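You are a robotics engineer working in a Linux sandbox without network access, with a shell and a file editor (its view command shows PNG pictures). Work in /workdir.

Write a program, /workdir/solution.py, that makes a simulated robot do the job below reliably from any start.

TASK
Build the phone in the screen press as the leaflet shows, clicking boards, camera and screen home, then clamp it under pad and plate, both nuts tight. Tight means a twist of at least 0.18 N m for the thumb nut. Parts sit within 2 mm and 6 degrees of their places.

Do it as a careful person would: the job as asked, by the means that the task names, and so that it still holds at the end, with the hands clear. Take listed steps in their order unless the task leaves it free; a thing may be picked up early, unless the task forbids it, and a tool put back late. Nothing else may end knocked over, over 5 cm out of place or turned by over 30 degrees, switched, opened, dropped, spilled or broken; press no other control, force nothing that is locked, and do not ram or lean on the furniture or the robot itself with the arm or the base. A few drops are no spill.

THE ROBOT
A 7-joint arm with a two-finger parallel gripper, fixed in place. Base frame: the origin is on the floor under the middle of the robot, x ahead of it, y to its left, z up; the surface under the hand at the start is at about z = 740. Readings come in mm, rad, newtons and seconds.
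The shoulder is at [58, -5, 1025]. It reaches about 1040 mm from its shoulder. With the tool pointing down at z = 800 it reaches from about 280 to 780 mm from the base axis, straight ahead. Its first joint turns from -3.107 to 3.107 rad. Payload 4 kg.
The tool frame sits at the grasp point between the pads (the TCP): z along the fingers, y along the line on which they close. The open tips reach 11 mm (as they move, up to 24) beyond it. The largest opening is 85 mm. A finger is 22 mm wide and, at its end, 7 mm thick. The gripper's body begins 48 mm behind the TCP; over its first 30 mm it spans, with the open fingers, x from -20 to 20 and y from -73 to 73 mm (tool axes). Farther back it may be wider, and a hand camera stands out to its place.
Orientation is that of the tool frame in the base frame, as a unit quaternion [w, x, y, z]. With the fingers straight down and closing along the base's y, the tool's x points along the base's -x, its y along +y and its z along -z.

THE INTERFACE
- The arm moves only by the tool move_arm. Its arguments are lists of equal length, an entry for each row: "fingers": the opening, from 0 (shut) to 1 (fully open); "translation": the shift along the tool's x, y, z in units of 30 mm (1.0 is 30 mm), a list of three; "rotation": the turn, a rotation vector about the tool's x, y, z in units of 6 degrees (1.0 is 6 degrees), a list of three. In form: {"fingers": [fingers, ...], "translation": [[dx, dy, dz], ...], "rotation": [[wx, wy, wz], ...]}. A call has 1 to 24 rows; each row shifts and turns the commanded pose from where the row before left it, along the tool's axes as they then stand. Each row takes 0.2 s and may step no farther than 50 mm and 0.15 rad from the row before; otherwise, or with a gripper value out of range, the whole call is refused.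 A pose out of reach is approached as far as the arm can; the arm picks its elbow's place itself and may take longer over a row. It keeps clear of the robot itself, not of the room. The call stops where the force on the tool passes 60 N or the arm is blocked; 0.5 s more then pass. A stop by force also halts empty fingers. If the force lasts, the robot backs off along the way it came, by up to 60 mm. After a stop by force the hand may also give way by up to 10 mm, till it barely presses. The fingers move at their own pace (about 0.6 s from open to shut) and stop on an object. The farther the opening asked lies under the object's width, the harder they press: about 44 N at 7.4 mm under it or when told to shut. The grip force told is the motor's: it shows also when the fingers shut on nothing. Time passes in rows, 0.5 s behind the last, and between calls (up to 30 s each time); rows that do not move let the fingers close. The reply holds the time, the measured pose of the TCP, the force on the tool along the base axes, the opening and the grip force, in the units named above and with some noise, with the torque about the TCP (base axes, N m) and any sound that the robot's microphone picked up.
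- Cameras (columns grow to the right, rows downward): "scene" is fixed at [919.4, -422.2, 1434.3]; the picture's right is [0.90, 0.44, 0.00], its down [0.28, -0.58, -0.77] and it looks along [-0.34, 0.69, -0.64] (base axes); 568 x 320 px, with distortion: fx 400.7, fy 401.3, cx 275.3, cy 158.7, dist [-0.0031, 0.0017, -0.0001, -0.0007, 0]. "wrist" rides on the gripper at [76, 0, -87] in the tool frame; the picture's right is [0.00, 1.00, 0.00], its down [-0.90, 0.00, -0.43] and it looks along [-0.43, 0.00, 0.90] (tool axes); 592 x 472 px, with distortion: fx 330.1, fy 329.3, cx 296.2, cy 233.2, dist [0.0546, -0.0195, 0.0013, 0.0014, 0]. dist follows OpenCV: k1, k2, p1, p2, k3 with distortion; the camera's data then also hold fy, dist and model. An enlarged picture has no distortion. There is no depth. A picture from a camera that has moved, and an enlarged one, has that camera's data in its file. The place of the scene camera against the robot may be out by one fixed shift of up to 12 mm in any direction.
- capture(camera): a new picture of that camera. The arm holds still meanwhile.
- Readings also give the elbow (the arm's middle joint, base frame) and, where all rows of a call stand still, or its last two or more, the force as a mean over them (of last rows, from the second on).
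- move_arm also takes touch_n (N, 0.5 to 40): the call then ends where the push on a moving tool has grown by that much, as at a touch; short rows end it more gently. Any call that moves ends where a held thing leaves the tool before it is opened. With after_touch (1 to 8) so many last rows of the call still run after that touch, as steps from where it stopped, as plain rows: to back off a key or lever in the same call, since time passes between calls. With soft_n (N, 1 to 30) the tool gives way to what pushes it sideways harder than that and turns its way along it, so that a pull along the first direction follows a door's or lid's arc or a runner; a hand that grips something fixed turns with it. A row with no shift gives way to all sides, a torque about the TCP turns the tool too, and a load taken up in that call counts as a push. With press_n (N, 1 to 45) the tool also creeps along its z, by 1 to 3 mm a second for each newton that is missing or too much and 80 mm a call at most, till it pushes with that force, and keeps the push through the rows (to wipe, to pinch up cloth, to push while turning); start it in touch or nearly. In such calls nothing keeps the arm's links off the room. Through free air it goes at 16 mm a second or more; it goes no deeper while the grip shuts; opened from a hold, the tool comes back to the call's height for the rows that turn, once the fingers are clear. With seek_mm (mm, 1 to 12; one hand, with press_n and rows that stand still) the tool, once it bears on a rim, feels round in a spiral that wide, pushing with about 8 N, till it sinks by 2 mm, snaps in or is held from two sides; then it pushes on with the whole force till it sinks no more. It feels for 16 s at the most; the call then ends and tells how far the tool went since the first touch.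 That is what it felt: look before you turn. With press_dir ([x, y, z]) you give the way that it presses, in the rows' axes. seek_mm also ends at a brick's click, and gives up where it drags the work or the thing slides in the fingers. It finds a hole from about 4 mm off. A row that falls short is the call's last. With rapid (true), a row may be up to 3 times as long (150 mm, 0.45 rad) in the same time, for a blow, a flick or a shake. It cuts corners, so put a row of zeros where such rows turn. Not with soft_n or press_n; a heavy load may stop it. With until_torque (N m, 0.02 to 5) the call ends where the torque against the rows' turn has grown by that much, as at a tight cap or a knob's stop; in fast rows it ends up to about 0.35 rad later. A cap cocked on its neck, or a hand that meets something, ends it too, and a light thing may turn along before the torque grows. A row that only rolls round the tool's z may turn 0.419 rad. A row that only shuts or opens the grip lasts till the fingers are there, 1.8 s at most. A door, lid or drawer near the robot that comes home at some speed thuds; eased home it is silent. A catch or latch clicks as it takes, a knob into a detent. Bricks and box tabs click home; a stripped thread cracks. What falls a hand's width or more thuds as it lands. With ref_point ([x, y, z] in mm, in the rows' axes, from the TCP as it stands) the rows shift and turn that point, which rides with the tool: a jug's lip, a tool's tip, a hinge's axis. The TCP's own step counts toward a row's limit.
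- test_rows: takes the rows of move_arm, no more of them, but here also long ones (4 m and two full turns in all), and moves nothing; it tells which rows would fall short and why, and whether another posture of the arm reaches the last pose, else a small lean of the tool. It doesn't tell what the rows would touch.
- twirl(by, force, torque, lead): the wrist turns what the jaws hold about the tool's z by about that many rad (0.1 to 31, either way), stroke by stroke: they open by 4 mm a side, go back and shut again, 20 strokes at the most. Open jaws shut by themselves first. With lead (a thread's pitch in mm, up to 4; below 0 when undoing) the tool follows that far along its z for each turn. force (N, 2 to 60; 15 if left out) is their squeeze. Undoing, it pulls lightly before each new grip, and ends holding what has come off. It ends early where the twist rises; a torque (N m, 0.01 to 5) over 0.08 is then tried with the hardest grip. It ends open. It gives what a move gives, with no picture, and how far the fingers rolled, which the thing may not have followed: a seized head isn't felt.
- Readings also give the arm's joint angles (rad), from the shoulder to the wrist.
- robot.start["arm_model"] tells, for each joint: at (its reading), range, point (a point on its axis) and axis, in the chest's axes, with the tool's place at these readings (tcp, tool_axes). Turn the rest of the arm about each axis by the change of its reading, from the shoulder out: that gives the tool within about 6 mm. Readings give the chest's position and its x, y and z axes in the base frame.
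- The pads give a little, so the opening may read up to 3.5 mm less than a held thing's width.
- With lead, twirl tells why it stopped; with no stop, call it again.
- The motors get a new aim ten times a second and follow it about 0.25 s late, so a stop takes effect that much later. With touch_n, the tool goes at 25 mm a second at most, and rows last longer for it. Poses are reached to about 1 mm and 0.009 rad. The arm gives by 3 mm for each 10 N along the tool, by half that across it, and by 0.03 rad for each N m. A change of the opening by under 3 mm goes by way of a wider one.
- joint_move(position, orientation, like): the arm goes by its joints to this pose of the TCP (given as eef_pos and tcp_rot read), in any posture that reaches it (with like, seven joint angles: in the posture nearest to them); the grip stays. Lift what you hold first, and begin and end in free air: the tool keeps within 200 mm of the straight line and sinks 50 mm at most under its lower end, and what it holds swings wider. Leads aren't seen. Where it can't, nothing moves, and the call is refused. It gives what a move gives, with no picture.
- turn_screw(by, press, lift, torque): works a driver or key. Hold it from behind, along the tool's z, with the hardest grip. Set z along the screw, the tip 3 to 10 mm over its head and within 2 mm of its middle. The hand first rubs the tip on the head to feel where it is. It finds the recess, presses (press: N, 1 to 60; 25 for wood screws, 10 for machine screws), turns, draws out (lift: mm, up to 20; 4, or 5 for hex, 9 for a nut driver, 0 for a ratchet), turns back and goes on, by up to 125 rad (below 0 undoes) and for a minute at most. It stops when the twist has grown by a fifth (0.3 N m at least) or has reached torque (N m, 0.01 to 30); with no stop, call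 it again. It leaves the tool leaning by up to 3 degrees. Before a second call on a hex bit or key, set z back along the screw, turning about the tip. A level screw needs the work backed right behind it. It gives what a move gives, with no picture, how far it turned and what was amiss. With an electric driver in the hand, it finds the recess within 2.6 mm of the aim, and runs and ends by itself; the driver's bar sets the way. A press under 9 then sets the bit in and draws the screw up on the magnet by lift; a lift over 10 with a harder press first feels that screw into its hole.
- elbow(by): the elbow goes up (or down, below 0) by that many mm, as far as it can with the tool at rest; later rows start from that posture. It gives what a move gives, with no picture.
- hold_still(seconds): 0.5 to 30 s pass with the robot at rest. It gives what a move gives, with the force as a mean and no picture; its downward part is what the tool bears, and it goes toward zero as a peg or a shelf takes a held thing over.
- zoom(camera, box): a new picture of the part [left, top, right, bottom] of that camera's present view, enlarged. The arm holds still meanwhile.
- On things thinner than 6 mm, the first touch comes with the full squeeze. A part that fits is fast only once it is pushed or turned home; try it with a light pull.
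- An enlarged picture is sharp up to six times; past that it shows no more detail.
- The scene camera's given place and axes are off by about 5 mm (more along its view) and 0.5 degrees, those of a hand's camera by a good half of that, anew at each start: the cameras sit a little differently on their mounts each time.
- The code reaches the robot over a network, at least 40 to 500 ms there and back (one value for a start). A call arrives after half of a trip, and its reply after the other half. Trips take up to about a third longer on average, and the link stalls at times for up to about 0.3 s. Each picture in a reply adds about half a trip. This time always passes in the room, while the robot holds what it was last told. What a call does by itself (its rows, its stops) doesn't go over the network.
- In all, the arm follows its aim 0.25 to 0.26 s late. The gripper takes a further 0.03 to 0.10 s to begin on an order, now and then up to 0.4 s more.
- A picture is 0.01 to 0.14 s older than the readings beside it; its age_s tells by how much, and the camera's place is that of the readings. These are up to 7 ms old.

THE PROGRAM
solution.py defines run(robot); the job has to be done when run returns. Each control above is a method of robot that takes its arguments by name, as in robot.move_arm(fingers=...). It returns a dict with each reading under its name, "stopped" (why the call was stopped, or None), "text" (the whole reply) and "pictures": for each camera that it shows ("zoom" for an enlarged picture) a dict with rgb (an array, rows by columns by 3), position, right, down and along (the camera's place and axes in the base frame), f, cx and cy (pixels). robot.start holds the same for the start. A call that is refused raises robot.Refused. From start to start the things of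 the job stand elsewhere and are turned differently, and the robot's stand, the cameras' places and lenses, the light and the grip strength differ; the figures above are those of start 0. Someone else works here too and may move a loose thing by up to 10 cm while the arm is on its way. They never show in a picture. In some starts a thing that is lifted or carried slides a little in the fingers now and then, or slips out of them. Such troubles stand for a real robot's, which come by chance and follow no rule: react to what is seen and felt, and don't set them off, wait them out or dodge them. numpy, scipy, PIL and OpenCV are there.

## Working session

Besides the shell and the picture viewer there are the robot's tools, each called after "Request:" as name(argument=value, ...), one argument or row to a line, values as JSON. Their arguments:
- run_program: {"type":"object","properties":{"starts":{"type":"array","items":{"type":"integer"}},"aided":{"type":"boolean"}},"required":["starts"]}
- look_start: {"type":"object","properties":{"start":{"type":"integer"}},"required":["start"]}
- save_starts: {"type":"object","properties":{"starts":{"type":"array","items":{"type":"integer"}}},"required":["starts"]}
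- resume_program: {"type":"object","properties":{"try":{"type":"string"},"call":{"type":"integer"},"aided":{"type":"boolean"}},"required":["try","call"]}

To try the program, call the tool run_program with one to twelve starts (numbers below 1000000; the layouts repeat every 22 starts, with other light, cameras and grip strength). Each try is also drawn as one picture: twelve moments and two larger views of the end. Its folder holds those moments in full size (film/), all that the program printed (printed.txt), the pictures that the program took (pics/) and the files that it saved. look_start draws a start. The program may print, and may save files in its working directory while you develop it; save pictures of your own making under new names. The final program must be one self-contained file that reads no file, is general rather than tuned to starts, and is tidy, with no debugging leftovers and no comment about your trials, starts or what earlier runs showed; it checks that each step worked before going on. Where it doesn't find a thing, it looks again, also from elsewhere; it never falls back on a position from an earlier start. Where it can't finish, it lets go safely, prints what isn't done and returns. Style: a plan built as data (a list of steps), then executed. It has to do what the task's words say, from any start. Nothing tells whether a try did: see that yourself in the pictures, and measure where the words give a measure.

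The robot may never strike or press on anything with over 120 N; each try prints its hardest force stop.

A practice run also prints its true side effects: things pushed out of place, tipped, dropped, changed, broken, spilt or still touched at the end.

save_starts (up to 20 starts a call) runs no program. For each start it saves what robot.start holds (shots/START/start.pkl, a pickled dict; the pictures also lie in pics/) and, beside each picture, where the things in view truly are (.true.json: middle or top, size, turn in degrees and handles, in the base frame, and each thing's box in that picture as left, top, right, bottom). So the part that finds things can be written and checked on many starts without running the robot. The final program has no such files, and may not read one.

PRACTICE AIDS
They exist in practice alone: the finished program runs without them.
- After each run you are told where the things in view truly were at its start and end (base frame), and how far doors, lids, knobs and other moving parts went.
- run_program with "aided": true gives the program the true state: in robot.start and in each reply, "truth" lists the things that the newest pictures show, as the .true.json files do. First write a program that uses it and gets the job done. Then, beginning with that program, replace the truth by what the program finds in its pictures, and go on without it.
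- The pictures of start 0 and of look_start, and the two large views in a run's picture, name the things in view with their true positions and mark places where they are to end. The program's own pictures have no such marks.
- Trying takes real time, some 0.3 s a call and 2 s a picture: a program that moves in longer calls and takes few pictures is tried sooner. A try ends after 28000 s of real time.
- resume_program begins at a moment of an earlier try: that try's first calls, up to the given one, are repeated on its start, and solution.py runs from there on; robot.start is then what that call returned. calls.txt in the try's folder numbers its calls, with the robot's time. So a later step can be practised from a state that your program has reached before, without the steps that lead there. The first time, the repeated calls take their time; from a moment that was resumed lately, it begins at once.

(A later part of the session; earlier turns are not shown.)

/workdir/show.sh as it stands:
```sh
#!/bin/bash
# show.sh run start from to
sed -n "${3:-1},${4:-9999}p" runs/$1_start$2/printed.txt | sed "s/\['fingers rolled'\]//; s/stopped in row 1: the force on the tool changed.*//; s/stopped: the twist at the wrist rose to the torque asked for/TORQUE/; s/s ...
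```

```bash
cd /workdir; for s in 3 6; do echo "#### $s"; n=$(grep -n "== run down (nut 1)" runs/019_start$s/printed.txt | head -1 | cut -d: -f1); W=230 ./show.sh 019 $s $n; done
```

```text
#### 3
== run down (nut 1) t=904 calls=693 pics=127
  look nut 1 q 0.63 err [ 0.7 -0.8  0.8] yaw 0 tilt 2/0
       level q 0.59 dz -0.71 tilt 1.68 err [ 0.6 -1.4  0.1] yaw 0 tilt 0/0
  pick nut 1 q 0.77 moved [-0.    0.07  0.  ] skew 0.0 slant 0.0 cost 0.0
   closed 26.9 20.5 [-0.89 -0.   -0.43] [ 0.6  -0.16  1.64]
   gauge q 0.74 [-0.26  0.9  -0.01 -0.12 -0.89  0.04] err [ 0.4 -0.9 -0.4] yaw 0 tilt 1/0
   base press q 0.63 [-0.16 -0.38 -0.01] lack 0
   down [ 0.45 -0.3  -0.6 ] slack 0.8 [-0.4 -0.7  0.4]
   twirl 12.57 0.08 fingers rolled: 12.566 | strokes: 5 
   nut on stud q 0.62 [-82.07   0.31   4.7 ] 0.4 err [ 0.1 -0.3  0.9] yaw 0 tilt 0/0
   twirl 25.78 0.08 fingers rolled: 16.057 | strokes: 6 
   twirl 9.73 0.08 fingers rolled: 9.721 | strokes: 5 
   nut on stud q 0.63 [-82.21   0.1    0.17] 0.7 err [ 0.9 -0.3  0.3] yaw 0 tilt 1/0
== run down (nut 2) t=1146 calls=757 pics=136
  look nut 2 q 0.64 err [ 0.2 -0.8  0.7] yaw 0 tilt 1/0
       level q 0.64 dz -0.63 tilt 1.48 err [ 0.4 -1.1  0.1] yaw 0 tilt 0/0
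  pick nut 2 q 0.61 moved [-0.34  0.07  0.  ] skew 0.0 slant 0.0 cost 0.0
   closed 25.1 15.1 [-0.25  0.   -0.12] [ 0.28 -0.17  0.37]
   gauge q 0.71 [-0.41  0.62 -0.02 -0.   -0.55 -0.05] err [ 0.6 -0.6 -0.1] yaw 0 tilt 1/0
   base press q 0.5 [-0.56  0.54 -0.07] lack 0
   down [ 0.1   0.33 -0.59] slack 0.8 [-0.6 -0.4 -0.3]
   twirl 12.57 0.08 fingers rolled: 12.566 | strokes: 5 
   nut on stud q 0.61 [81.45  0.37  4.04] 1.2 err [ 0.7 -0.1  0.2] yaw 0 tilt 1/0
   twirl 21.63 0.08 fingers rolled: 16.232 | strokes: 6 
   twirl 5.4 0.08 heard: pop | fingers rolled: 4.712 | strokes: 3 | OFF 
   nut on stud q 0.63 [81.93  0.06  0.95] 0.28 err [ 0.8 -0.4  0.1] yaw 0 tilt 0/0
== tighten t=1355 calls=810 pics=145
MODE 0
   pic before 811 [('phone housing', [576.0, 273.0, 769.0], 0), ('foam pad', [576.0, 273.0, 780.0], 0), ('pressure plate', [576.0, 272.0, 788.0], 0), ('new screen', [576.0, 273.0, 774.0], 0), ('thumb nut', [634.0, 214.0, 801.0], 0
nut 1 0.08 at pos [518.6 329.3 823.8] F [ 0.2  -0.18  0.  ] T [0.   0.01 0.02] gap 36.4 ff 0.0 t 1379 | 
   twirl pos [518.  329.9 824. ] F [-0.1  1.1  0.2] T [-0.02  0.03 -0.01] gap 24.8 ff 36.0 t 1383 | fingers rolled: 0.192 | strokes: 1 | OFF
   still pos [518.  329.9 824. ] F [-0.25  0.28  0.04] T [-0.04 -0.01  0.05] gap 24.8 ff 36.2 t 1385 | 
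   pic off 835 [('phone housing', [576.0, 273.0, 769.0], 0), ('foam pad', [576.0, 273.0, 780.0], 0), ('pressure plate', [576.0, 272.0, 788.0], 0), ('new screen', [576.0, 273.0, 774.0], 0), ('thumb nut', [634.0, 214.0, 801.0], 0), 
   open pos [518.  329.9 824.1] F [-0.07 -0.1   0.14] T [0.01 0.   0.  ] gap 39.8 ff 0.1 t 1387 | 
nut 2 0.08 at pos [634.8 213.3 824.5] F [-0.08  0.17  0.03] T [0.   0.01 0.01] gap 35.9 ff 0.0 t 1402 | 
   twirl pos [634.2 214.2 824.7] F [-0.2  0.4  0.2] T [ 0.03 -0.01  0.04] gap 26.9 ff 36.4 t 1405 | fingers rolled: 0.192 | strokes: 1 | OFF
   still pos [634.2 214.2 824.7] F [-0.08  0.17 -0.1 ] T [-0.02 -0.01  0.03] gap 26.9 ff 36.6 t 1407 | 
   pic off 852 [('phone housing', [576.0, 273.0, 769.0], 0), ('foam pad', [576.0, 273.0, 780.0], 0), ('pressure plate', [576.0, 272.0, 788.0], 0), ('new screen', [576.0, 273.0, 774.0], 0), ('thumb nut', [634.0, 214.0, 801.0], 0), 
   open pos [634.2 214.2 824.7] F [-0.08  0.27 -0.1 ] T [ 0.02 -0.01 -0.01] gap 41.0 ff 0.0 t 1409 | 
nut 1 0.16 at pos [518.8 329.6 823.7] F [ 0.14  0.06 -0.05] T [-0.01  0.01  0.03] gap 36.9 ff 0.1 t 1422 | 
   twirl pos [518.3 330.2 823.8] F [-1.   0.8  0.6] T [ 0.03 -0.04 -0.03] gap 24.9 ff 36.4 t 1426 | fingers rolled: 0.192 | strokes: 1 | OFF
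   still pos [518.3 330.2 823.8] F [-0.15  0.43  0.02] T [ 0.   -0.05  0.02] gap 24.9 ff 36.4 t 1428 | 
   pic off 867 [('phone housing', [576.0, 273.0, 769.0], 0), ('foam pad', [576.0, 273.0, 780.0], 0), ('pressure plate', [576.0, 272.0, 788.0], 0), ('new screen', [576.0, 273.0, 774.0], 0), ('thumb nut', [634.0, 214.0, 801.0], 0), 
   open pos [518.3 330.1 823.8] F [ 0.02 -0.08  0.03] T [ 0.03 -0.02 -0.03] gap 39.9 ff 0.1 t 1430 | 
nut 2 0.16 at pos [634.7 213.4 824.8] F [ 0.1  -0.05  0.18] T [-0.02  0.02  0.  ] gap 36.0 ff 0.2 t 1441 | 
   twirl pos [634.6 214.3 825.1] F [ 0.1  1.4 -0.6] T [-0.04 -0.02  0.05] gap 25.3 ff 36.1 t 1444 | fingers rolled: 0.192 | strokes: 1 | OFF
   still pos [634.6 214.3 825.1] F [-0.3   0.73 -0.07] T [-0.02  0.01 -0.01] gap 25.3 ff 37.0 t 1446 | 
   pic off 880 [('phone housing', [576.0, 273.0, 769.0], 0), ('foam pad', [576.0, 273.0, 780.0], 0), ('pressure plate', [576.0, 272.0, 788.0], 0), ('new screen', [576.0, 273.0, 774.0], 0), ('thumb nut', [634.0, 214.0, 801.0], 0), 
   open pos [634.7 214.3 825.1] F [ 0.2  -0.06 -0.07] T [ 0.02 -0.01 -0.01] gap 40.2 ff 0.0 t 1448 | 
nut 1 0.25 at pos [519.  329.7 823.7] F [ 0.26 -0.11 -0.15] T [-0.01  0.   -0.03] gap 36.0 ff 0.1 t 1458 | 
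   twirl pos [518.5 330.1 823.7] F [0.  1.5 0.8] T [ 0.03  0.   -0.05] gap 25.3 ff 36.8 t 1461 | heard: snap | fingers rolled: 0.192 | strokes: 1 | OFF
   still pos [518.5 330.1 823.7] F [-0.2   0.23 -0.13] T [ 0.03  0.   -0.03] gap 25.3 ff 36.7 t 1463 | heard: pop
   pic off 890 [('phone housing', [576.0, 272.0, 769.0], 0), ('foam pad', [576.0, 273.0, 780.0], 0), ('pressure plate', [576.0, 272.0, 788.0], 0), ('new screen', [576.0, 272.0, 774.0], 0), ('thumb nut', [634.0, 214.0, 801.0], 0), 
   open pos [518.6 330.1 823.7] F [ 0.01  0.19 -0.08] T [0.   0.06 0.  ] gap 40.2 ff 0.1 t 1465 | 
nut 2 0.25 at pos [635.1 214.  824. ] F [ 0.19 -0.19 -0.12] T [-0.01  0.    0.01] gap 36.3 ff 0.1 t 1489 | 
   twirl pos [634.4 214.  824.3] F [-0.5  1.4 -0.7] T [-0.01 -0.01  0.04] gap 25.5 ff 37.1 t 1492 | fingers rolled: 0.192 | strokes: 1 | OFF
   still pos [634.4 214.1 824.3] F [-0.05  0.22 -0.19] T [-0.01  0.    0.03] gap 25.5 ff 37.1 t 1494 | 
   pic off 916 [('phone housing', [576.0, 272.0, 769.0], 0), ('foam pad', [576.0, 273.0, 780.0], 0), ('pressure plate', [576.0, 272.0, 788.0], 0), ('new screen', [576.0, 272.0, 774.0], 0), ('thumb nut', [634.0, 214.0, 801.0], 0), 
   open pos [634.4 214.  824.3] F [-0.23  0.14 -0.19] T [-0.01  0.03  0.02] gap 39.9 ff 0.0 t 1496 | 
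nut 1 0.25 at pos [518.7 329.4 823. ] F [-0.05 -0.15 -0.24] T [0.01 0.01 0.04] gap 36.0 ff 0.1 t 1518 | 
   twirl pos [518.2 330.  823.2] F [-0.5  0.8 -0.3] T [-0.12 -0.1  -0.02] gap 24.9 ff 36.9 t 1522 | fingers rolled: 0.192 | strokes: 1 | OFF
   still pos [518.2 330.  823.2] F [-0.28  0.01 -0.1 ] T [ 0.03  0.05 -0.02] gap 24.9 ff 36.8 t 1523 | 
   pic off 940 [('phone housing', [576.0, 272.0, 769.0], 0), ('foam pad', [576.0, 273.0, 780.0], 0), ('pressure plate', [576.0, 272.0, 788.0], 0), ('new screen', [576.0, 272.0, 774.0], 0), ('thumb nut', [634.0, 214.0, 801.0], 0), 
   open pos [518.2 330.  823.3] F [-0.09  0.06  0.19] T [ 0.    0.03 -0.01] gap 40.1 ff 0.0 t 1525 | 
nut 2 0.25 at pos [634.7 213.6 824.2] F [-0.02 -0.13  0.23] T [ 0.    0.   -0.02] gap 35.9 ff 0.1 t 1553 | 
   twirl pos [634.4 214.2 824.7] F [-0.3  0.7 -0.4] T [0.03 0.   0.01] gap 24.7 ff 36.9 t 1557 | fingers rolled: 0.192 | strokes: 1 | OFF
   still pos [634.4 214.2 824.7] F [-0.51  0.2   0.28] T [-0.01  0.   -0.01] gap 24.7 ff 36.2 t 1558 | 
   pic off 970 [('phone housing', [576.0, 272.0, 769.0], 0), ('foam pad', [576.0, 273.0, 780.0], 0), ('pressure plate', [576.0, 272.0, 788.0], 0), ('new screen', [576.0, 272.0, 774.0], 0), ('thumb nut', [634.0, 214.0, 801.0], 0), 
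   open pos [634.4 214.2 824.8] F [ 0.09 -0.01  0.3 ] T [-0.03 -0.01  0.04] gap 40.1 ff 0.0 t 1560 | 
  review press q 0.75 [ 0.11  0.06 -0.    0.   -0.   -0.13]
   nut on stud q 0.63 [-81.86  -0.13   0.42] 0.63 err [ 0.2 -0.5  0.6] yaw 0 tilt 1/0
   nut on stud q 0.64 [82.03  0.23  1.1 ] 0.27 err [ 1.  -0.4  0.3] yaw 0 tilt 0/0
   pic after 986 [('phone housing', [576.0, 272.0, 769.0], 0), ('foam pad', [576.0, 273.0, 780.0], 0), ('pressure plate', [576.0, 272.0, 788.0], 0), ('new screen', [576.0, 272.0, 774.0], 0), ('thumb nut', [634.0, 214.0, 801.0], 0)
The phone is built and clamped.
t=1581 calls=989 pics=161
#### 6
== run down (nut 1) t=1163 calls=754 pics=147
  look nut 1 q 0.6 err [-0.5 -0.4  0.3] yaw 0 tilt 1/0
       level q 0.6 dz -0.31 tilt 0.63 err [-0.3 -0.5 -0. ] yaw 0 tilt 0/0
  aside nut 1 to [-138.   68.    6.] yaw -42.0 tilt 0.0
  pick nut 1 q 0.6 moved [-1.17 -0.12  0.  ] skew 0.0 slant 12.0 cost 0.8
   closed 24.9 14.0 [-0.17  0.    0.74] [-0.34 -0.42  0.68]
  look nut 1 q 0.64 err [-0.7  0.   0.1] yaw 0 tilt 2/0
       level q 0.65 dz -0.08 tilt 1.99 err [-0.5  0.2 -0. ] yaw 0 tilt 0/0
  pick nut 1 q 0.8 moved [-0.04  0.1   0.  ] skew 0.0 slant 0.0 cost 0.0
   closed 26.4 20.3 [-0.22  0.    0.28] [0.02 0.08 0.06]
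   gauge q 0.77 [ 0.05  0.09 -0.02  0.08 -0.29 -0.03] err [-0.1  0.5  0.7] yaw 0 tilt 1/0
   base press q 0.37 [-0.16 -0.37 -0.01] lack 0
   down [ 0.25  0.48 -0.38] slack 0.8 [-0.4  0.1  0.5]
   twirl 12.57 0.08 fingers rolled: 12.566 | strokes: 5 
   nut on stud q 0.62 [-82.29   0.2    4.64] 0.4 err [-0.2  0.5  0.7] yaw 0 tilt 0/0
   twirl 25.4 0.08 fingers rolled: 15.708 | strokes: 6 
   twirl 9.69 0.08 fingers rolled: 9.687 | strokes: 5 
   nut on stud q 0.62 [-82.56   0.24   0.45] 0.4 err [-0.4 -0.3  0.5] yaw 0 tilt 0/0
== run down (nut 2) t=1472 calls=854 pics=159
  look nut 2 q 0.71 err [-0.1 -0.5  0.2] yaw 0 tilt 91/90
  aside nut 2 to [ 281.28 -111.58    6.84] yaw -30.0 tilt 6.0
  pick nut 2 q 0.74 moved [0.1 0.1 0. ] skew 0.0 slant 39.05 cost 2.84
   closed 24.8 12.8 [ 0.08  0.   -0.11] [ 0.17  0.27 -0.06]
  look nut 2 q 0.66 err [-0.7 -0.8  0.1] yaw 0 tilt 3/0
       level q 0.62 dz -0.1 tilt 2.56 err [-0.4 -0.6 -0. ] yaw 0 tilt 0/0
  pick nut 2 q 0.5 moved [ 0.68 -0.03  0.  ] skew 0.0 slant 0.0 cost 0.0
   closed 24.7 13.8 [ 0.06 -0.   -0.02] [-0.66  0.73  1.25]
   gauge q 0.68 [-0.65 -0.03 -0.03 -0.15 -0.82  0.14] err [ 0.2 -0.2 -0.5] yaw 0 tilt 1/0
   base press q 0.42 [-0.76  0.1  -0.06] lack 0
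   down [ 0.45  0.23 -0.28] slack 0.8 [-0.5 -0.1  0.9]
   twirl 12.57 0.08 fingers rolled: 12.566 | strokes: 6 
   nut on stud q 0.63 [81.65 -0.17  4.22] 0.29 err [-0.4 -0.7  0.3] yaw 0 tilt 0/0
   twirl 22.73 0.08 fingers rolled: 15.708 | strokes: 6 
   twirl 7.02 0.08 fingers rolled: 7.016 | strokes: 4 
   nut on stud q 0.61 [81.68 -0.06  0.66] 0.25 err [-0.3  0.4  0.7] yaw 0 tilt 0/0
== tighten t=1738 calls=921 pics=171
MODE 1
   pic before 922 [('phone housing', [612.0, 379.0, 769.0], 0), ('foam pad', [611.0, 379.0, 780.0], 0), ('pressure plate', [612.0, 379.0, 788.0], 0), ('new screen', [612.0, 379.0, 774.0], 0), ('thumb nut', [670.0, 320.0, 800.0], 0
nut 1 0.06 at pos [553.5 436.7 824.1] F [ 0.1  -0.15 -0.02] T [0. 0. 0.] gap 36.9 ff 0.0 t 1753 | 
   shut pos [553.5 436.7 824.1] F [ 0.06 -0.06  0.18] T [-0.05 -0.05  0.03] gap 25.0 ff 34.8 t 1755 | 
    ! 934 heard: pop
    -0.02/0/0 0.01/-0/0 -0.01/-0/0 0.02/1/2 0.04/2/0 -0.01/1/0 0.02/-0/2 0.06/-1/1 -0.01/0/0 0.00/-0/2 0.01/0/2 0.06/-0/3 0.04/0/3 0.09/0/3
   after 140 pos [553.8 436.1 823.8] F [ 3.75 -0.93  0.09] T [-0.02  0.    0.  ] gap 25.0 ff 34.6 t 1779 | 
   open pos [553.  437.3 824.3] F [ 0.52 -0.06  0.04] T [ 0.01  0.   -0.01] gap 39.8 ff 0.0 t 1780 | 
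nut 2 0.06 at pos [669.8 320.3 823.8] F [ 0.09  0.18 -0.14] T [0.03 0.02 0.04] gap 36.1 ff 0.1 t 1794 | 
   shut pos [669.7 320.2 823.8] F [-0.12 -0.38 -0.04] T [ 0.01 -0.02 -0.03] gap 26.6 ff 35.1 t 1796 | 
    -0.01/0/1 -0.04/-0/0 -0.03/0/0 -0.02/2/1 -0.03/1/0 -0.04/1/0 -0.04/-0/1 0.01/0/0 -0.08/0/0
   after 90 pos [669.1 320.  823.2] F [-0.26  0.29  0.02] T [-0.04 -0.04 -0.02] gap 24.8 ff 34.7 t 1811 | 
   open pos [669.1 320.  823.2] F [-0.27  0.11  0.17] T [-0.01  0.01  0.  ] gap 40.0 ff 0.1 t 1813 | 
nut 1 0.14 at pos [554.  436.5 823.3] F [0.11 0.04 0.07] T [ 0.03 -0.03 -0.01] gap 36.1 ff 0.1 t 1838 | 
   shut pos [553.6 436.3 823.3] F [-0.99 -0.57  0.34] T [-0.03  0.06 -0.05] gap 25.4 ff 34.6 t 1840 | 
    ! 995 heard: pop
    0.04/0/3 0.10/-0/3 0.07/1/5 0.07/0/3 0.08/-0/2 0.14/2/2 0.13/1/4 0.11/1/4 0.09/2/4 0.16/0/2
   after 100 pos [553.7 436.8 822.5] F [ 0.13 -0.7  -0.17] T [0.   0.01 0.07] gap 25.4 ff 35.4 t 1857 | 
   open pos [553.8 436.8 822.5] F [ 0.06 -0.06  0.15] T [ 0.   -0.03  0.01] gap 40.5 ff 0.0 t 1859 | 
nut 2 0.14 at pos [669.9 320.3 823.8] F [-0.03 -0.13 -0.16] T [ 0.04  0.   -0.01] gap 36.4 ff 0.1 t 1872 | 
   shut pos [669.9 320.3 823.8] F [ 0.06 -0.29 -0.01] T [-0.01  0.07  0.  ] gap 24.6 ff 34.5 t 1874 | 
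    ! 1015 heard: snap
    0.01/0/1 -0.01/-0/3 0.01/0/0 0.00/-0/3 0.02/0/3 -0.02/-0/0 0.01/0/1 0.03/-0/0 0.33/0/1
   after 90 pos [669.4 320.1 823.8] F [ 0.33 -0.36  0.23] T [-0.15 -0.01  0.28] gap 26.3 ff 34.8 t 1889 | 
   open pos [669.4 320.1 823.8] F [-0.13  0.07 -0.16] T [ 0.01 -0.03 -0.02] gap 40.2 ff 0.1 t 1891 | 
nut 1 0.24 at pos [553.4 436.4 823.3] F [ 0.01 -0.24  0.06] T [ 0.02 -0.01  0.04] gap 36.4 ff 0.2 t 1913 | 
   shut pos [553.8 436.6 823.4] F [1.08 0.49 0.06] T [-0.09  0.12 -0.09] gap 25.8 ff 34.3 t 1914 | 
    0.26/1/1
   after 10 pos [553.7 436.7 823.3] F [0.15 0.31 0.32] T [ 0.03 -0.19  0.29] gap 25.0 ff 34.8 t 1918 | 
   open pos [553.7 436.6 823.3] F [-0.3   0.3   0.01] T [0.01 0.   0.  ] gap 40.3 ff 0.1 t 1919 | 
nut 2 0.24 at pos [669.6 320.2 823.1] F [-0.11 -0.07 -0.03] T [ 0.02  0.   -0.01] gap 36.3 ff 0.0 t 1940 | 
   shut pos [669.3 319.7 823.7] F [-1.51 -1.6   1.24] T [-0.02 -0.18  0.09] gap 26.4 ff 34.5 t 1942 | 
    0.28/1/3
   after 10 pos [669.3 320.  823.5] F [-2.87 -1.33  0.76] T [-0.01 -0.1   0.25] gap 26.7 ff 34.9 t 1945 | 
   open pos [670.1 320.3 823.7] F [-0.42  0.06 -0.03] T [ 0.03  0.02 -0.01] gap 39.7 ff 0.0 t 1947 | 
nut 1 0.24 at pos [553.9 436.4 823.2] F [-0.05  0.36  0.1 ] T [ 0.    0.03 -0.01] gap 36.6 ff 0.1 t 1973 | 
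   shut pos [553.9 436.4 823.2] F [-0.33 -0.32  0.29] T [-0.15  0.18 -0.12] gap 25.7 ff 34.3 t 1975 | 
    0.32/1/2
   after 10 pos [553.8 436.3 823. ] F [2.84 1.23 1.39] T [0.02 0.13 0.21] gap 25.2 ff 34.3 t 1978 | 
   open pos [553.7 436.2 822.6] F [0.47 0.18 0.04] T [ 0.   -0.04 -0.01] gap 40.4 ff 0.0 t 1980 | 
nut 2 0.24 at pos [669.5 320.5 823.2] F [ 0.08 -0.1   0.34] T [ 0.02 -0.02  0.02] gap 36.4 ff 0.1 t 1991 | 
   shut pos [668.9 320.3 823.3] F [-1.57 -1.02  0.8 ] T [-0.06  0.1   0.05] gap 26.4 ff 34.6 t 1993 | 
    0.30/1/3
   after 10 pos [669.3 319.4 823.2] F [-3.04 -1.41  0.43] T [-0.12  0.23  0.21] gap 26.9 ff 35.2 t 1996 | 
   open pos [670.1 320.2 823.3] F [-0.73 -0.38  0.09] T [ 0.   -0.03  0.02] gap 40.2 ff 0.0 t 1998 | 
  review press q 0.74 [-0.7   0.09  0.   -0.    0.   -0.3 ]
   nut on stud q 0.62 [-81.83   0.12   0.01] 0.68 err [-0.3 -0.5  0.1] yaw 0 tilt 1/0
   nut on stud q 0.61 [82.06  0.26  0.37] 0.34 err [0.1 0.2 0.5] yaw 0 tilt 0/0
   pic after 1107 [('phone housing', [611.0, 379.0, 769.0], 0), ('foam pad', [611.0, 379.0, 780.0], 0), ('pressure plate', [612.0, 379.0, 788.0], 0), ('new screen', [611.0, 379.0, 773.0], 0), ('thumb nut', [669.0, 320.0, 800.0], 0
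The phone is built and clamped.
t=2023 calls=1110 pics=179
```

```bash
cd /workdir; for s in 7 8 9; do echo "#### $s"; n=$(grep -n "== run down (nut 1)" runs/019_start$s/printed.txt | head -1 | cut -d: -f1); W=200 ./show.sh 019 $s $n | grep -E "nut on stud|twirl|heard|^    -?[0-9]|roll|^nut|MODE" | sed -E 's/pos \[[^]]*\] F \[[^]]*\] //; s/ err .*//; s/ at T.*//; s/fingers rolled/fr/' | cut -c1-150; done; ls runs/019_start6; grep -n -i "pop" runs/018_start*/printed.txt | cut -c1-200
```

```text
#### 7
   twirl 12.57 0.08 fr: 12.566 | strokes: 5 
   nut on stud q 0.57 [-81.84  -0.22   3.7 ] 0.83
   twirl 19.47 0.08 fr: 15.708 | strokes: 6 
   twirl 3.76 0.08 fr: 3.77 | strokes: 3 
   nut on stud q 0.58 [-81.96  -0.43   1.07] 0.72
   twirl 12.57 0.08 fr: 12.566 | strokes: 5 
   nut on stud q 0.63 [82.18 -0.28  3.85] 0.53
   twirl 20.42 0.08 fr: 15.882 | strokes: 6 
   twirl 4.54 0.08 fr: 4.538 | strokes: 3 
   nut on stud q 0.65 [82.17 -0.18  1.03] 0.3
MODE 2
nut 1 0.06
   roll 144 T [-0.04  0.03  0.03] gap 24.9 ff 18.3 t 1319 | 
nut 1 0.06
   roll 288 T [-0.05  0.06  0.03] gap 25.0 ff 19.3 t 1339 | 
nut 1 0.06
    ! 906 heard: pop | stopped in row 22: the torque grew by the amount asked
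   roll 414 T [ 0.   -0.05 -0.02] gap 24.9 ff 17.8 t 1360 | heard: pop | stopped in row 22: the torque grew by the amount asked
nut 2 0.06
   roll 144 T [-0.03  0.04 -0.01] gap 26.9 ff 25.2 t 1392 | 
nut 2 0.06
   roll 190 T [-0.06 -0.05  0.02] gap 26.4 ff 22.4 t 1412 | stopped in row 9: the torque grew by the amount asked
nut 1 0.14
   roll 81 T [-0.13  0.    0.03] gap 26.0 ff 18.6 t 1433 | stopped in row 15: the torque grew by the amount asked
nut 2 0.14
    ! 965 heard: snap | stopped in row 21: the torque grew by the amount asked
   roll 118 T [ 0.   -0.02 -0.11] gap 26.8 ff 23.5 t 1454 | heard: snap | stopped in row 21: the torque grew by the amount asked
nut 1 0.24
   roll 144 T [0.05 0.01 0.14] gap 26.9 ff 21.6 t 1477 | 
nut 1 0.24
   roll 146 T [ 0.04 -0.1  -0.09] gap 26.5 ff 26.1 t 1494 | stopped in row 2: the torque grew by the amount asked
nut 2 0.24
   roll 15 T [ 0.   -0.08  0.07] gap 25.2 ff 17.7 t 1509 | stopped in row 4: the torque grew by the amount asked
nut 1 0.24
   roll 34 T [-0.03 -0.03  0.04] gap 25.7 ff 17.9 t 1528 | stopped in row 8: the torque grew by the amount asked
nut 2 0.24
   roll 26 T [-0.02 -0.11  0.1 ] gap 25.2 ff 17.2 t 1551 | stopped in row 6: the torque grew by the amount asked
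   nut on stud q 0.59 [-82.05   0.05   0.04] 0.84
   nut on stud q 0.64 [81.99 -0.4  -0.37] 0.79
#### 8
   twirl 12.57 0.08 fr: 12.566 | strokes: 5 
   nut on stud q 0.63 [-82.1    0.44   4.69] 0.66
   twirl 25.72 0.08 fr: 15.708 | strokes: 6 
   twirl 10.02 0.08 fr: 10.018 | strokes: 5 
   nut on stud q 0.62 [-81.94   0.04   0.11] 1.01
   twirl 12.57 0.08 fr: 12.566 | strokes: 5 
   nut on stud q 0.67 [82.04 -0.26  4.51] 0.92
   twirl 24.55 0.08 fr: 15.882 | strokes: 6 
   twirl 8.66 0.08 heard: pop | fr: 3.142 | strokes: 2 | OFF 
    ! 754 heard: snap
    ! 755 heard: pop
   twirl 5.52 0.08 fr: 0.0 | strokes: 1 | OFF 
   nut on stud q 0.65 [82.09  0.26  1.54] 0.51
   twirl 5.93 0.08 fr: 0.017 | strokes: 1 | OFF 
   nut on stud q 0.64 [82.37  0.16  1.21] 0.19
MODE 2
nut 1 0.06
   roll 49 T [ 0.    0.05 -0.05] gap 26.4 ff 22.8 t 1284 | stopped in row 9: the torque grew by the amount asked
nut 2 0.06
   roll 144 T [0.12 0.04 0.  ] gap 26.7 ff 24.8 t 1323 | 
nut 2 0.06
   roll 285 T [-0.01  0.01 -0.04] gap 26.0 ff 22.2 t 1343 | stopped in row 24: the torque grew by the amount asked
    ! 829 heard: pop
   after 284.5003347688431 T [ 0.   -0.01 -0.01] gap 26.0 ff 21.9 t 1345 | heard: pop
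nut 1 0.14
   roll 49 T [ 0.02 -0.03  0.02] gap 24.7 ff 18.2 t 1362 | stopped in row 10: the torque grew by the amount asked
nut 2 0.14
    ! 853 heard: snap | stopped in row 11: the torque grew by the amount asked
   roll 62 T [-0.08  0.01 -0.01] gap 25.3 ff 19.5 t 1384 | heard: snap | stopped in row 11: the torque grew by the amount asked
nut 1 0.24
   roll 5 T [-0.02 -0.2   0.08] gap 25.4 ff 21.6 t 1400 | stopped in row 3: the torque grew by the amount asked
nut 2 0.24
   roll 16 T [0.01 0.05 0.03] gap 25.0 ff 17.5 t 1415 | stopped in row 4: the torque grew by the amount asked
nut 1 0.24
   roll 5 T [-0.05 -0.14  0.15] gap 25.3 ff 21.3 t 1440 | stopped in row 3: the torque grew by the amount asked
nut 2 0.24
   roll 16 T [-0.07 -0.03 -0.03] gap 25.1 ff 17.6 t 1455 | stopped in row 4: the torque grew by the amount asked
   nut on stud q 0.61 [-81.82   0.46   0.4 ] 0.26
   nut on stud q 0.65 [82.18  0.14  0.57] 0.28
#### 9
   twirl 12.57 0.08 fr: 12.566 | strokes: 6 
   nut on stud q 0.65 [-82.31  -0.05   4.34] 0.97
   twirl 23.49 0.08 fr: 16.057 | strokes: 6 
   twirl 7.43 0.08 fr: 7.435 | strokes: 4 
   nut on stud q 0.66 [-82.36  -0.25   0.33] 0.69
   twirl 12.57 0.08 fr: 12.566 | strokes: 6 
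   nut on stud q 0.61 [81.69 -0.48  3.76] 0.53
   twirl 19.86 0.08 fr: 16.057 | strokes: 6 
   twirl 3.81 0.08 fr: 3.805 | strokes: 3 
   nut on stud q 0.63 [81.74 -0.41  0.62] 0.68
MODE 1
nut 1 0.06
    0.03/0/3 0.03/-0/3 0.01/1/2 0.00/2/3 0.05/4/1 -0.04/2/2 0.01/5/2 0.00/3/2 -0.01/2/2 0.03/4/3 0.01/4/2 0.01/2/2 -0.01/1/3 0.06/2/1
nut 1 0.06
    0.07/0/4
nut 2 0.06
    ! 1135 heard: pop
    -0.01/0/2 -0.02/-0/2 0.00/-0/3 -0.03/0/1 -0.04/-0/0 0.03/-0/0 -0.05/-0/2 0.02/-2/1 0.00/-0/0 -0.01/-0/0 -0.04/1/0 -0.02/-0/0 -0.04/-2/2 0.02/-3/1
nut 2 0.06
    ! 1164 heard: snap
    -0.03/-0/1 -0.02/-2/0 -0.01/0/2 0.04/0/3 0.03/-0/1 -0.03/-0/1 -0.05/0/0 -0.02/-0/2 -0.02/-0/1 -0.03/-0/1 0.01/0/0 0.14/0/0
nut 1 0.14
    0.07/0/1 0.17/-1/2
nut 2 0.14
    -0.03/1/3 0.11/1/3 0.15/1/3
nut 1 0.24
    -0.07/0/1 0.11/-0/1 0.28/1/3
nut 2 0.24
    0.10/0/3 -0.06/0/1 0.18/0/2 0.29/1/3
nut 1 0.24
    0.10/0/4 0.02/0/3 0.20/1/2 0.16/-0/1 0.25/-0/0
nut 2 0.24
    0.18/-0/3 0.13/0/1 0.00/2/2 0.16/2/2 0.20/1/1 0.16/0/0 0.21/0/1 0.14/1/2 0.07/0/1 0.05/0/0 0.17/0/1 0.16/0/0 0.18/0/1 0.09/1/0
nut 2 0.24
    0.10/-0/0 0.28/0/0
   nut on stud q 0.58 [-81.8    0.4    0.15] 1.08
   nut on stud q 0.63 [81.68 -0.15 -0.43] 0.72
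calls.txt
film
film.png
pics
printed.txt
solution.py
runs/018_start2/printed.txt:226:   twirl 12 0.08 heard: pop | fingers rolled: 5.201 | strokes: 3 | stopped: it has come off its thread and is still held ['fingers rolled']
runs/018_start2/printed.txt:228:    ! 915 heard: pop
runs/018_start2/printed.txt:249:    ! 1248 heard: pop
runs/018_start2/printed.txt:253:    ! 1301 heard: pop
runs/018_start2/printed.txt:269:    ! 1475 heard: pop
runs/018_start2/printed.txt:280:    ! 1625 heard: pop
runs/018_start2/printed.txt:283:    ! 1680 heard: pop
runs/018_start2/printed.txt:299:    ! 1871 heard: pop
```

```bash
cd /workdir; for s in 4 0 2; do echo "#### $s"; n=$(grep -n "== run down (nut 1)" runs/018_start$s/printed.txt | head -1 | cut -d: -f1); W=200 ./show.sh 018 $s $n | grep -E "nut on stud|twirl|heard|==" | sed -E 's/ err .*//; s/fingers rolled/fr/' | cut -c1-120 | head -42; done; sed -n '1125,1140p;1160,1166p' runs/019_start9/calls.txt | cut -c1-200
```

```text
#### 4
== run down (nut 1) t=830 calls=645 pics=135
   twirl 12.57 0.08 fr: 12.566 | strokes: 6 
   nut on stud q 0.6 [-81.72  -0.19   4.12] 0.69
   twirl 22.11 0.08 fr: 15.882 | strokes: 6 
   twirl 6.23 0.08 fr: 6.231 | strokes: 3 
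   nut on stud q 0.6 [-82.18  -0.33   0.59] 1.13
== run down (nut 2) t=1050 calls=704 pics=144
   twirl 12.57 0.08 fr: 12.566 | strokes: 5 
   nut on stud q 0.63 [81.9  -0.28  4.38] 0.32
   twirl 23.77 0.08 fr: 16.057 | strokes: 6 
   twirl 7.72 0.08 fr: 7.714 | strokes: 4 
   nut on stud q 0.61 [82.27 -0.34  0.29] 0.81
== tighten t=1349 calls=820 pics=159
   twirl 12 0.08 fr: 3.526 | strokes: 4 | OFF 
   twirl 12 0.08 fr: 0.489 | strokes: 2 | TORQUE 
   twirl 12 0.16 fr: 0.471 | strokes: 2 | TORQUE 
   twirl 12 0.16 fr: 0.035 | strokes: 2 | TORQUE 
   twirl 12 0.25 fr: 0.192 | strokes: 2 | OFF 
   twirl 12 0.25 fr: 0.384 | strokes: 2 | TORQUE 
   twirl 12 0.25 fr: 0.367 | strokes: 2 | TORQUE 
   twirl 12 0.25 fr: 2.286 | strokes: 3 | TORQUE 
   twirl 12 0.25 fr: 0.768 | strokes: 2 | TORQUE 
   twirl 12 0.25 fr: 0.035 | strokes: 2 | TORQUE 
   twirl 12 0.25 fr: 0.192 | strokes: 2 | TORQUE 
   twirl 12 0.25 fr: 0.192 | strokes: 2 | TORQUE 
   nut on stud q 0.6 [-81.64   0.34   0.17] 0.71
   nut on stud q 0.61 [82.23 -0.26 -0.33] 0.64
#### 0
== run down (nut 1) t=1014 calls=638 pics=126
   twirl 12.57 0.08 fr: 12.566 | strokes: 5 
   nut on stud q 0.59 [-81.92  -0.35   4.26] 0.55
   twirl 22.99 0.08 fr: 15.882 | strokes: 6 
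   twirl 7.1 0.08 fr: 7.103 | strokes: 4 
   nut on stud q 0.62 [-81.99  -0.43   0.44] 1.05
== run down (nut 2) t=1252 calls=698 pics=135
   twirl 12.57 0.08 fr: 12.566 | strokes: 6 
   nut on stud q 0.63 [81.83 -0.15  4.52] 0.66
   twirl 24.65 0.08 fr: 16.057 | strokes: 6 
   twirl 8.6 0.08 fr: 8.587 | strokes: 4 
   nut on stud q 0.61 [82.36 -0.3   0.21] 0.58
== tighten t=1507 calls=753 pics=147
   twirl 12 0.08 fr: 2.356 | strokes: 3 | TORQUE 
   twirl 12 0.08 fr: 0.192 | strokes: 2 | TORQUE 
   twirl 12 0.16 fr: 0.716 | strokes: 2 | TORQUE 
   twirl 12 0.16 fr: 0.559 | strokes: 2 | TORQUE 
   twirl 12 0.25 fr: 0.297 | strokes: 2 | TORQUE 
   twirl 12 0.25 fr: 1.728 | strokes: 4 | TORQUE 
   twirl 12 0.25 fr: 0.367 | strokes: 2 | TORQUE 
   twirl 12 0.25 fr: 0.035 | strokes: 2 | TORQUE 
   nut on stud q 0.59 [-81.95  -0.01   0.13] 0.56
   nut on stud q 0.61 [82.19 -0.4  -0.41] 0.72
#### 2
== run down (nut 1) t=750 calls=676 pics=134
   twirl 12.57 0.08 fr: 12.566 | strokes: 5 
   nut on stud q 0.56 [-81.91  -0.14   3.82] 1.22
   twirl 20.25 0.08 fr: 16.057 | strokes: 6 
   twirl 4.19 0.08 fr: 4.189 | strokes: 3 
   nut on stud q 0.55 [-81.73  -0.4    0.4 ] 1.79
== run down (nut 2) t=954 calls=740 pics=143
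   twirl 12.57 0.08 fr: 12.566 | strokes: 5 
   nut on stud q 0.65 [81.84  0.46  4.16] 1.28
   twirl 22.34 0.08 fr: 16.232 | strokes: 6 
   twirl 6.11 0.08 fr: 6.109 | strokes: 3 
   nut on stud q 0.63 [81.56  0.44  0.6 ] 0.78
== tighten t=1227 calls=870 pics=155
   twirl 12 0.08 heard: pop | fr: 5.201 | strokes: 3 | OFF 
   twirl 12 0.08 heard: snap | fr: 0.192 | strokes: 1 | OFF 
    ! 915 heard: pop
   twirl 12 0.16 fr: 0.192 | strokes: 1 | OFF 
   twirl 12 0.16 fr: 0.192 | strokes: 1 | OFF 
   twirl 12 0.25 fr: 0.192 | strokes: 1 | OFF 
   twirl 12 0.25 fr: 0.192 | strokes: 1 | OFF 
   twirl 12 0.25 fr: 0.192 | strokes: 1 | OFF 
   twirl 12 0.25 fr: 0.192 | strokes: 1 | OFF 
   twirl 12 0.25 fr: 0.192 | strokes: 1 | OFF 
   twirl 12 0.25 fr: 0.017 | strokes: 1 | OFF 
   twirl 12 0.25 fr: 0.192 | strokes: 1 | OFF 
   twirl 12 0.25 fr: 0.017 | strokes: 1 | OFF 
== tighten t=1482 calls=1091 pics=155
   twirl 12 0.08 fr: 0.017 | strokes: 1 | OFF 
   twirl 12 0.08 fr: 0.192 | strokes: 1 | OFF 
   twirl 12 0.16 fr: 0.192 | strokes: 1 | OFF 
   twirl 12 0.16 fr: 0.192 | strokes: 1 | OFF 
   twirl 12 0.25 fr: 0.192 | strokes: 1 | OFF 
   twirl 12 0.25 fr: 0.192 | strokes: 1 | OFF 
   twirl 12 0.25 fr: 0.192 | strokes: 1 | OFF 
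   twirl 12 0.25 heard: snap | fr: 0.192 | strokes: 1 | OFF 
    ! 1248 heard: pop
   twirl 12 0.25 fr: 0.017 | strokes: 1 | OFF 
   twirl 12 0.25 fr: 0.192 | strokes: 1 | OFF 
   twirl 12 0.25 heard: snap | fr: 0.192 | strokes: 1 | OFF 
    ! 1301 heard: pop
   twirl 12 0.25 fr: 0.192 | strokes: 1 | OFF 
== tighten t=1729 calls=1322 pics=155
1125 1776.5 s move_arm
1126 1777.5 s move_arm
1127 1778.5 s move_arm
1128 1779.8 s move_arm
1129 1781.4 s move_arm
1130 1782.8 s move_arm
1131 1784.2 s move_arm
1132 1785.5 s move_arm
1133 1786.9 s move_arm
1134 1788.3 s move_arm
1135 1790.4 s move_arm
1136 1791.8 s move_arm
1137 1793.1 s move_arm
1138 1794.5 s move_arm
1139 1795.9 s move_arm
1140 1797.2 s move_arm
1160 1829.7 s move_arm
1161 1831.1 s move_arm
1162 1832.5 s move_arm
1163 1833.8 s move_arm
1164 1835.2 s move_arm
1165 1836.6 s move_arm
1166 1837.9 s move_arm
```

```bash
cd /workdir; tail -25 runs/018_start2/printed.txt | cut -c1-200; sed -n 224,232p runs/018_start2/printed.txt | cut -c1-260; ls runs/018_start2/film; sed -n 905,920p runs/018_start2/calls.txt
```

```text
   twirl 12 0.25 fingers rolled: 0.192 | strokes: 1 | stopped: it has come off its thread and is still held ['fingers rolled']
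   twirl 12 0.25 fingers rolled: 0.367 | strokes: 1 | stopped: it has come off its thread and is still held ['fingers rolled']
   twirl 12 0.25 fingers rolled: 0.017 | strokes: 1 | stopped: it has come off its thread and is still held ['fingers rolled']
   twirl 12 0.25 fingers rolled: 0.192 | strokes: 1 | stopped: it has come off its thread and is still held ['fingers rolled']
   twirl 12 0.25 fingers rolled: 0.035 | strokes: 1 | stopped: it has come off its thread and is still held ['fingers rolled']
   twirl 12 0.25 heard: snap | fingers rolled: 0.192 | strokes: 1 | stopped: it has come off its thread and is still held ['fingers rolled']
    ! 1871 heard: pop
   twirl 12 0.25 fingers rolled: 0.192 | strokes: 1 | stopped: it has come off its thread and is still held ['fingers rolled']
tighten: the nuts do not come tight
== tighten t=2366 calls=1878 pics=155
   twirl 12 0.08 fingers rolled: 0.017 | strokes: 2 | stopped: it has come off its thread and is still held ['fingers rolled']
   twirl 12 0.08 fingers rolled: 0.017 | strokes: 1 | stopped: it has come off its thread and is still held ['fingers rolled']
   twirl 12 0.16 fingers rolled: 0.192 | strokes: 1 | stopped: it has come off its thread and is still held ['fingers rolled']
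   twirl 12 0.16 fingers rolled: 0.017 | strokes: 1 | stopped: it has come off its thread and is still held ['fingers rolled']
   twirl 12 0.25 fingers rolled: 0.192 | strokes: 1 | stopped: it has come off its thread and is still held ['fingers rolled']
   twirl 12 0.25 fingers rolled: 0.192 | strokes: 1 | stopped: it has come off its thread and is still held ['fingers rolled']
   twirl 12 0.25 fingers rolled: 0.192 | strokes: 1 | stopped: it has come off its thread and is still held ['fingers rolled']
   twirl 12 0.25 fingers rolled: 0.192 | strokes: 1 | stopped: it has come off its thread and is still held ['fingers rolled']
   twirl 12 0.25 fingers rolled: 0.192 | strokes: 1 | stopped: it has come off its thread and is still held ['fingers rolled']
   twirl 12 0.25 fingers rolled: 0.017 | strokes: 1 | stopped: it has come off its thread and is still held ['fingers rolled']
   twirl 12 0.25 fingers rolled: 0.175 | strokes: 1 | stopped: it has come off its thread and is still held ['fingers rolled']
   twirl 12 0.25 fingers rolled: 0.192 | strokes: 1 | stopped: it has come off its thread and is still held ['fingers rolled']
tighten: the nuts do not come tight
Not done: tighten
t=2602 calls=2088 pics=155
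   nut on stud q 0.63 [81.56  0.44  0.6 ] 0.78 err [-1.5 -0.5  0.8] yaw 0 tilt 1/0
== tighten t=1227 calls=870 pics=155
   twirl 12 0.08 heard: pop | fingers rolled: 5.201 | strokes: 3 | stopped: it has come off its thread and is still held ['fingers rolled']
   twirl 12 0.08 heard: snap | fingers rolled: 0.192 | strokes: 1 | stopped: it has come off its thread and is still held ['fingers rolled']
    ! 915 heard: pop
   twirl 12 0.16 fingers rolled: 0.192 | strokes: 1 | stopped: it has come off its thread and is still held ['fingers rolled']
   twirl 12 0.16 fingers rolled: 0.192 | strokes: 1 | stopped: it has come off its thread and is still held ['fingers rolled']
   twirl 12 0.25 fingers rolled: 0.192 | strokes: 1 | stopped: it has come off its thread and is still held ['fingers rolled']
   twirl 12 0.25 fingers rolled: 0.192 | strokes: 1 | stopped: it has come off its thread and is still held ['fingers rolled']
00_0s.png
01_44s.png
02_120s.png
03_197s.png
04_373s.png
05_574s.png
06_825s.png
07_1076s.png
08_1504s.png
09_1852s.png
10_2402s.png
11_2602s.png
905 1282.9 s move_arm
906 1283.7 s move_arm
907 1284.5 s move_arm
908 1285.3 s move_arm
909 1286.0 s move_arm
910 1286.8 s move_arm
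911 1287.6 s move_arm
912 1288.3 s move_arm
913 1289.1 s move_arm
914 1292.6 s twirl
915 1294.1 s move_arm
916 1295.5 s move_arm
917 1297.1 s move_arm
918 1298.3 s move_arm
919 1299.0 s move_arm
920 1299.8 s move_arm
```

View /workdir/runs/018_start2/film.png

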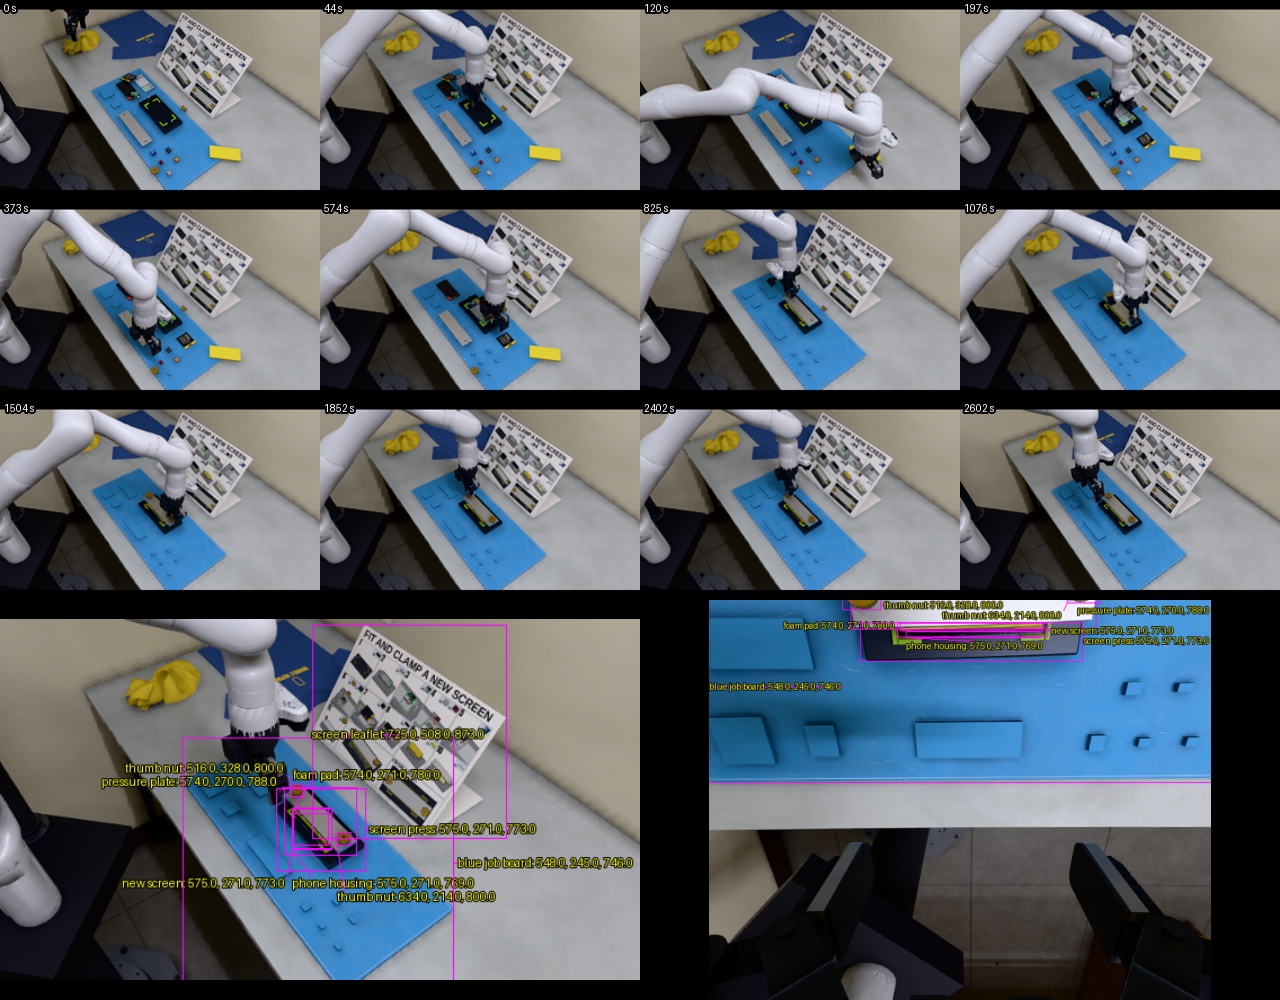

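```bash
cd /workdir; for s in 3 6 7 8; do echo "#### $s"; awk '/== seat \(pad\)/{p=1} /== seat \(plate\)/{p=0} p' runs/019_start$s/printed.txt | grep -v "level q" | cut -c1-130; done; awk '$2>1750 && $2<1765' runs/019_start6/calls.txt | tr '\n' ';'; awk '$2>1838 && $2<1850' runs/019_start6/calls.txt | tr '\n' ';'
```

```text
#### 3
== seat (pad) t=792 calls=599 pics=113
  look pad q 0.78 err [ 0.2 -0.7 -0.6] yaw 0 tilt 0/0
  pick pad q 0.77 moved [-0.02 -0.23 -0.  ] skew 0.0 slant 0.0 cost 0.0
   closed 52.0 18.0 [ 0.28 -0.   -0.45] [-0.11  0.34  0.07]
   gauge q 0.75 [ 0.9   0.28  0.06 -0.24 -0.14 -0.03] err [ 1.5 -1.5  0.6] yaw 0 tilt 0/0
   base press q 0.82 [-0.08  0.45  0.01] lack 0
   down [-0.08  0.08 -0.16] slack 1.5 [-0.5  0.7  0.3]
  review press q 0.66 [ 0.04  0.25  0.    0.    0.   -0.06]
   check pad q 0.72 [-0.29  0.66  0.03]
#### 6
== seat (pad) t=964 calls=617 pics=119
  look pad q 0.87 err [ 0.2 -0.4 -0.6] yaw 0 tilt 0/0
  aside pad to [186.  16.   6.] yaw 180.0 tilt 0.0
  pick pad q 0.81 moved [-0.11  0.07 -0.  ] skew 0.0 slant 25.0 cost 2.5
   closed 51.9 16.6 [-0.75 -0.    0.45] [-0.02  0.23  0.07]
  look pad q 0.91 err [ 0.4 -0.5 -0.8] yaw 0 tilt 0/0
  pick pad q 0.69 moved [-0.13 -0.9  -0.  ] skew 0.0 slant 0.0 cost 0.0
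   closed 52.0 17.6 [ 0.11  0.   -0.06] [0.12 0.02 0.12]
   gauge q 0.85 [ 0.84  0.92  0.05 -0.22 -0.45 -0.14] err [ 0.4 -1.5 -0.5] yaw 0 tilt 0/0
   base press q 0.88 [-0.5  -0.08  0.08] lack 0
   down [-0.08 -0.1  -0.05] slack 1.5 [ 0.9 -0.7  1.6]
  review press q 0.7 [ 0.07  0.04  0.   -0.    0.    0.07]
   check pad q 0.75 [-0.23  1.66 -0.01]
  look pad q 0.81 err [ 0.1  0.  -0.1] yaw 0 tilt 3/0
seat (pad): the pad is not in its place
== seat (pad) t=1058 calls=679 pics=131
  look pad q 0.73 err [-0.  -0.2 -0.1] yaw 0 tilt 3/0
  pick pad q 0.76 moved [ 0.4  -1.39 -0.  ] skew 0.0 slant 0.0 cost 0.0
   closed 52.0 17.0 [-0.17 -0.    0.44] [ 0.2   0.13 -0.04]
   gauge q 0.75 [ 0.01  0.63  0.08  0.11 -0.26 -0.22] err [ 0.7 -1.8 -0.1] yaw 0 tilt 0/0
   base press q 0.89 [-0.58 -0.04 -0.03] lack 0
   down [0.28 0.04 0.02] slack 1.5 [ 1.  -0.4  0.1]
  review press q 0.66 [-0.09  0.03  0.   -0.   -0.   -0.04]
   check pad q 0.75 [-0.61  1.45  0.08]
  look pad q 0.74 err [0.8 0.7 0.3] yaw 0 tilt 3/0
#### 7
== seat (pad) t=723 calls=600 pics=126
  look pad q 0.87 err [-0.7 -0.7 -0.7] yaw -0 tilt 0/0
  pick pad q 0.6 moved [-1.14  1.04 -0.  ] skew 0.0 slant 15.0 cost 3.3
   closed 51.8 19.4 [ 0.25  0.   -0.44] [0.1  0.1  0.11]
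   gauge q 0.87 [-1.38 -0.49  0.42  0.09 -0.42  0.18] err [-1.   0.3 -0.7] yaw -0 tilt 0/0
   base press q 0.87 [ 0.01  0.01 -0.07] lack 0
   down [-0.18 -0.92 -0.48] slack 1.5 [0.3 0.2 1.6]
  review press q 0.73 [ 0.31 -0.36  0.    0.   -0.   -0.04]
   check pad q 0.83 [0.66 0.59 0.11]
#### 8
== seat (pad) t=689 calls=552 pics=110
  look pad q 0.96 err [-0.2 -1.  -0.7] yaw 0 tilt 0/0
  pick pad q 0.02 moved [ 0.79 -0.55 -0.  ] skew 0.0 slant 0.0 cost 0.0
seat (pad): the pad is no longer where it was seen
== seat (pad) t=702 calls=560 pics=113
  look pad q 0.27 err [36.2 28.1 -0.3] yaw -90 tilt 1/0
  look pad q 0.07 err [15.5  7.5 -0.4] yaw 54 tilt 6/0
  comb pad [(0.91, array([652., 254., 746.])), (0.43, array([655., 277., 746.])), (0.43, array([649., 227., 746.])), (0.16, array(
  look pad q 0.95 err [-0.9 -0.7 -0.3] yaw 0 tilt 0/0
  pick pad q 0.65 moved [ 0.07 -0.   -0.  ] skew 0.0 slant 0.0 cost 0.0
   closed 52.3 19.2 [ 0.96  0.   -0.17] [-0.25 -0.35 -0.05]
   gauge q 0.94 [ 0.59  0.46  0.04  0.11 -0.05  0.23] err [ 0.3 -1.8 -0.4] yaw -1 tilt 0/0
   base press q 0.9 [ 0.34  0.16 -0.01] lack 0
   down [ 0.07  0.76 -0.34] slack 1.5 [0.1 0.1 0.8]
  review press q 0.69 [ 0.26 -0.13  0.   -0.    0.    0.  ]
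   check pad q 0.79 [-0.71  1.27 -0.13]
929 1750.7 s move_arm;930 1751.8 s move_arm;931 1753.4 s move_arm;932 1755.2 s move_arm;933 1756.8 s move_arm;934 1758.4 s move_arm;935 1759.9 s move_arm;936 1761.5 s move_arm;937 1763.1 s move_arm;938 1764.6 s move_arm;986 1839.6 s move_arm;987 1841.2 s move_arm;988 1842.8 s move_arm;989 1844.4 s move_arm;990 1845.9 s move_arm;991 1847.5 s move_arm;992 1849.0 s move_arm;
```

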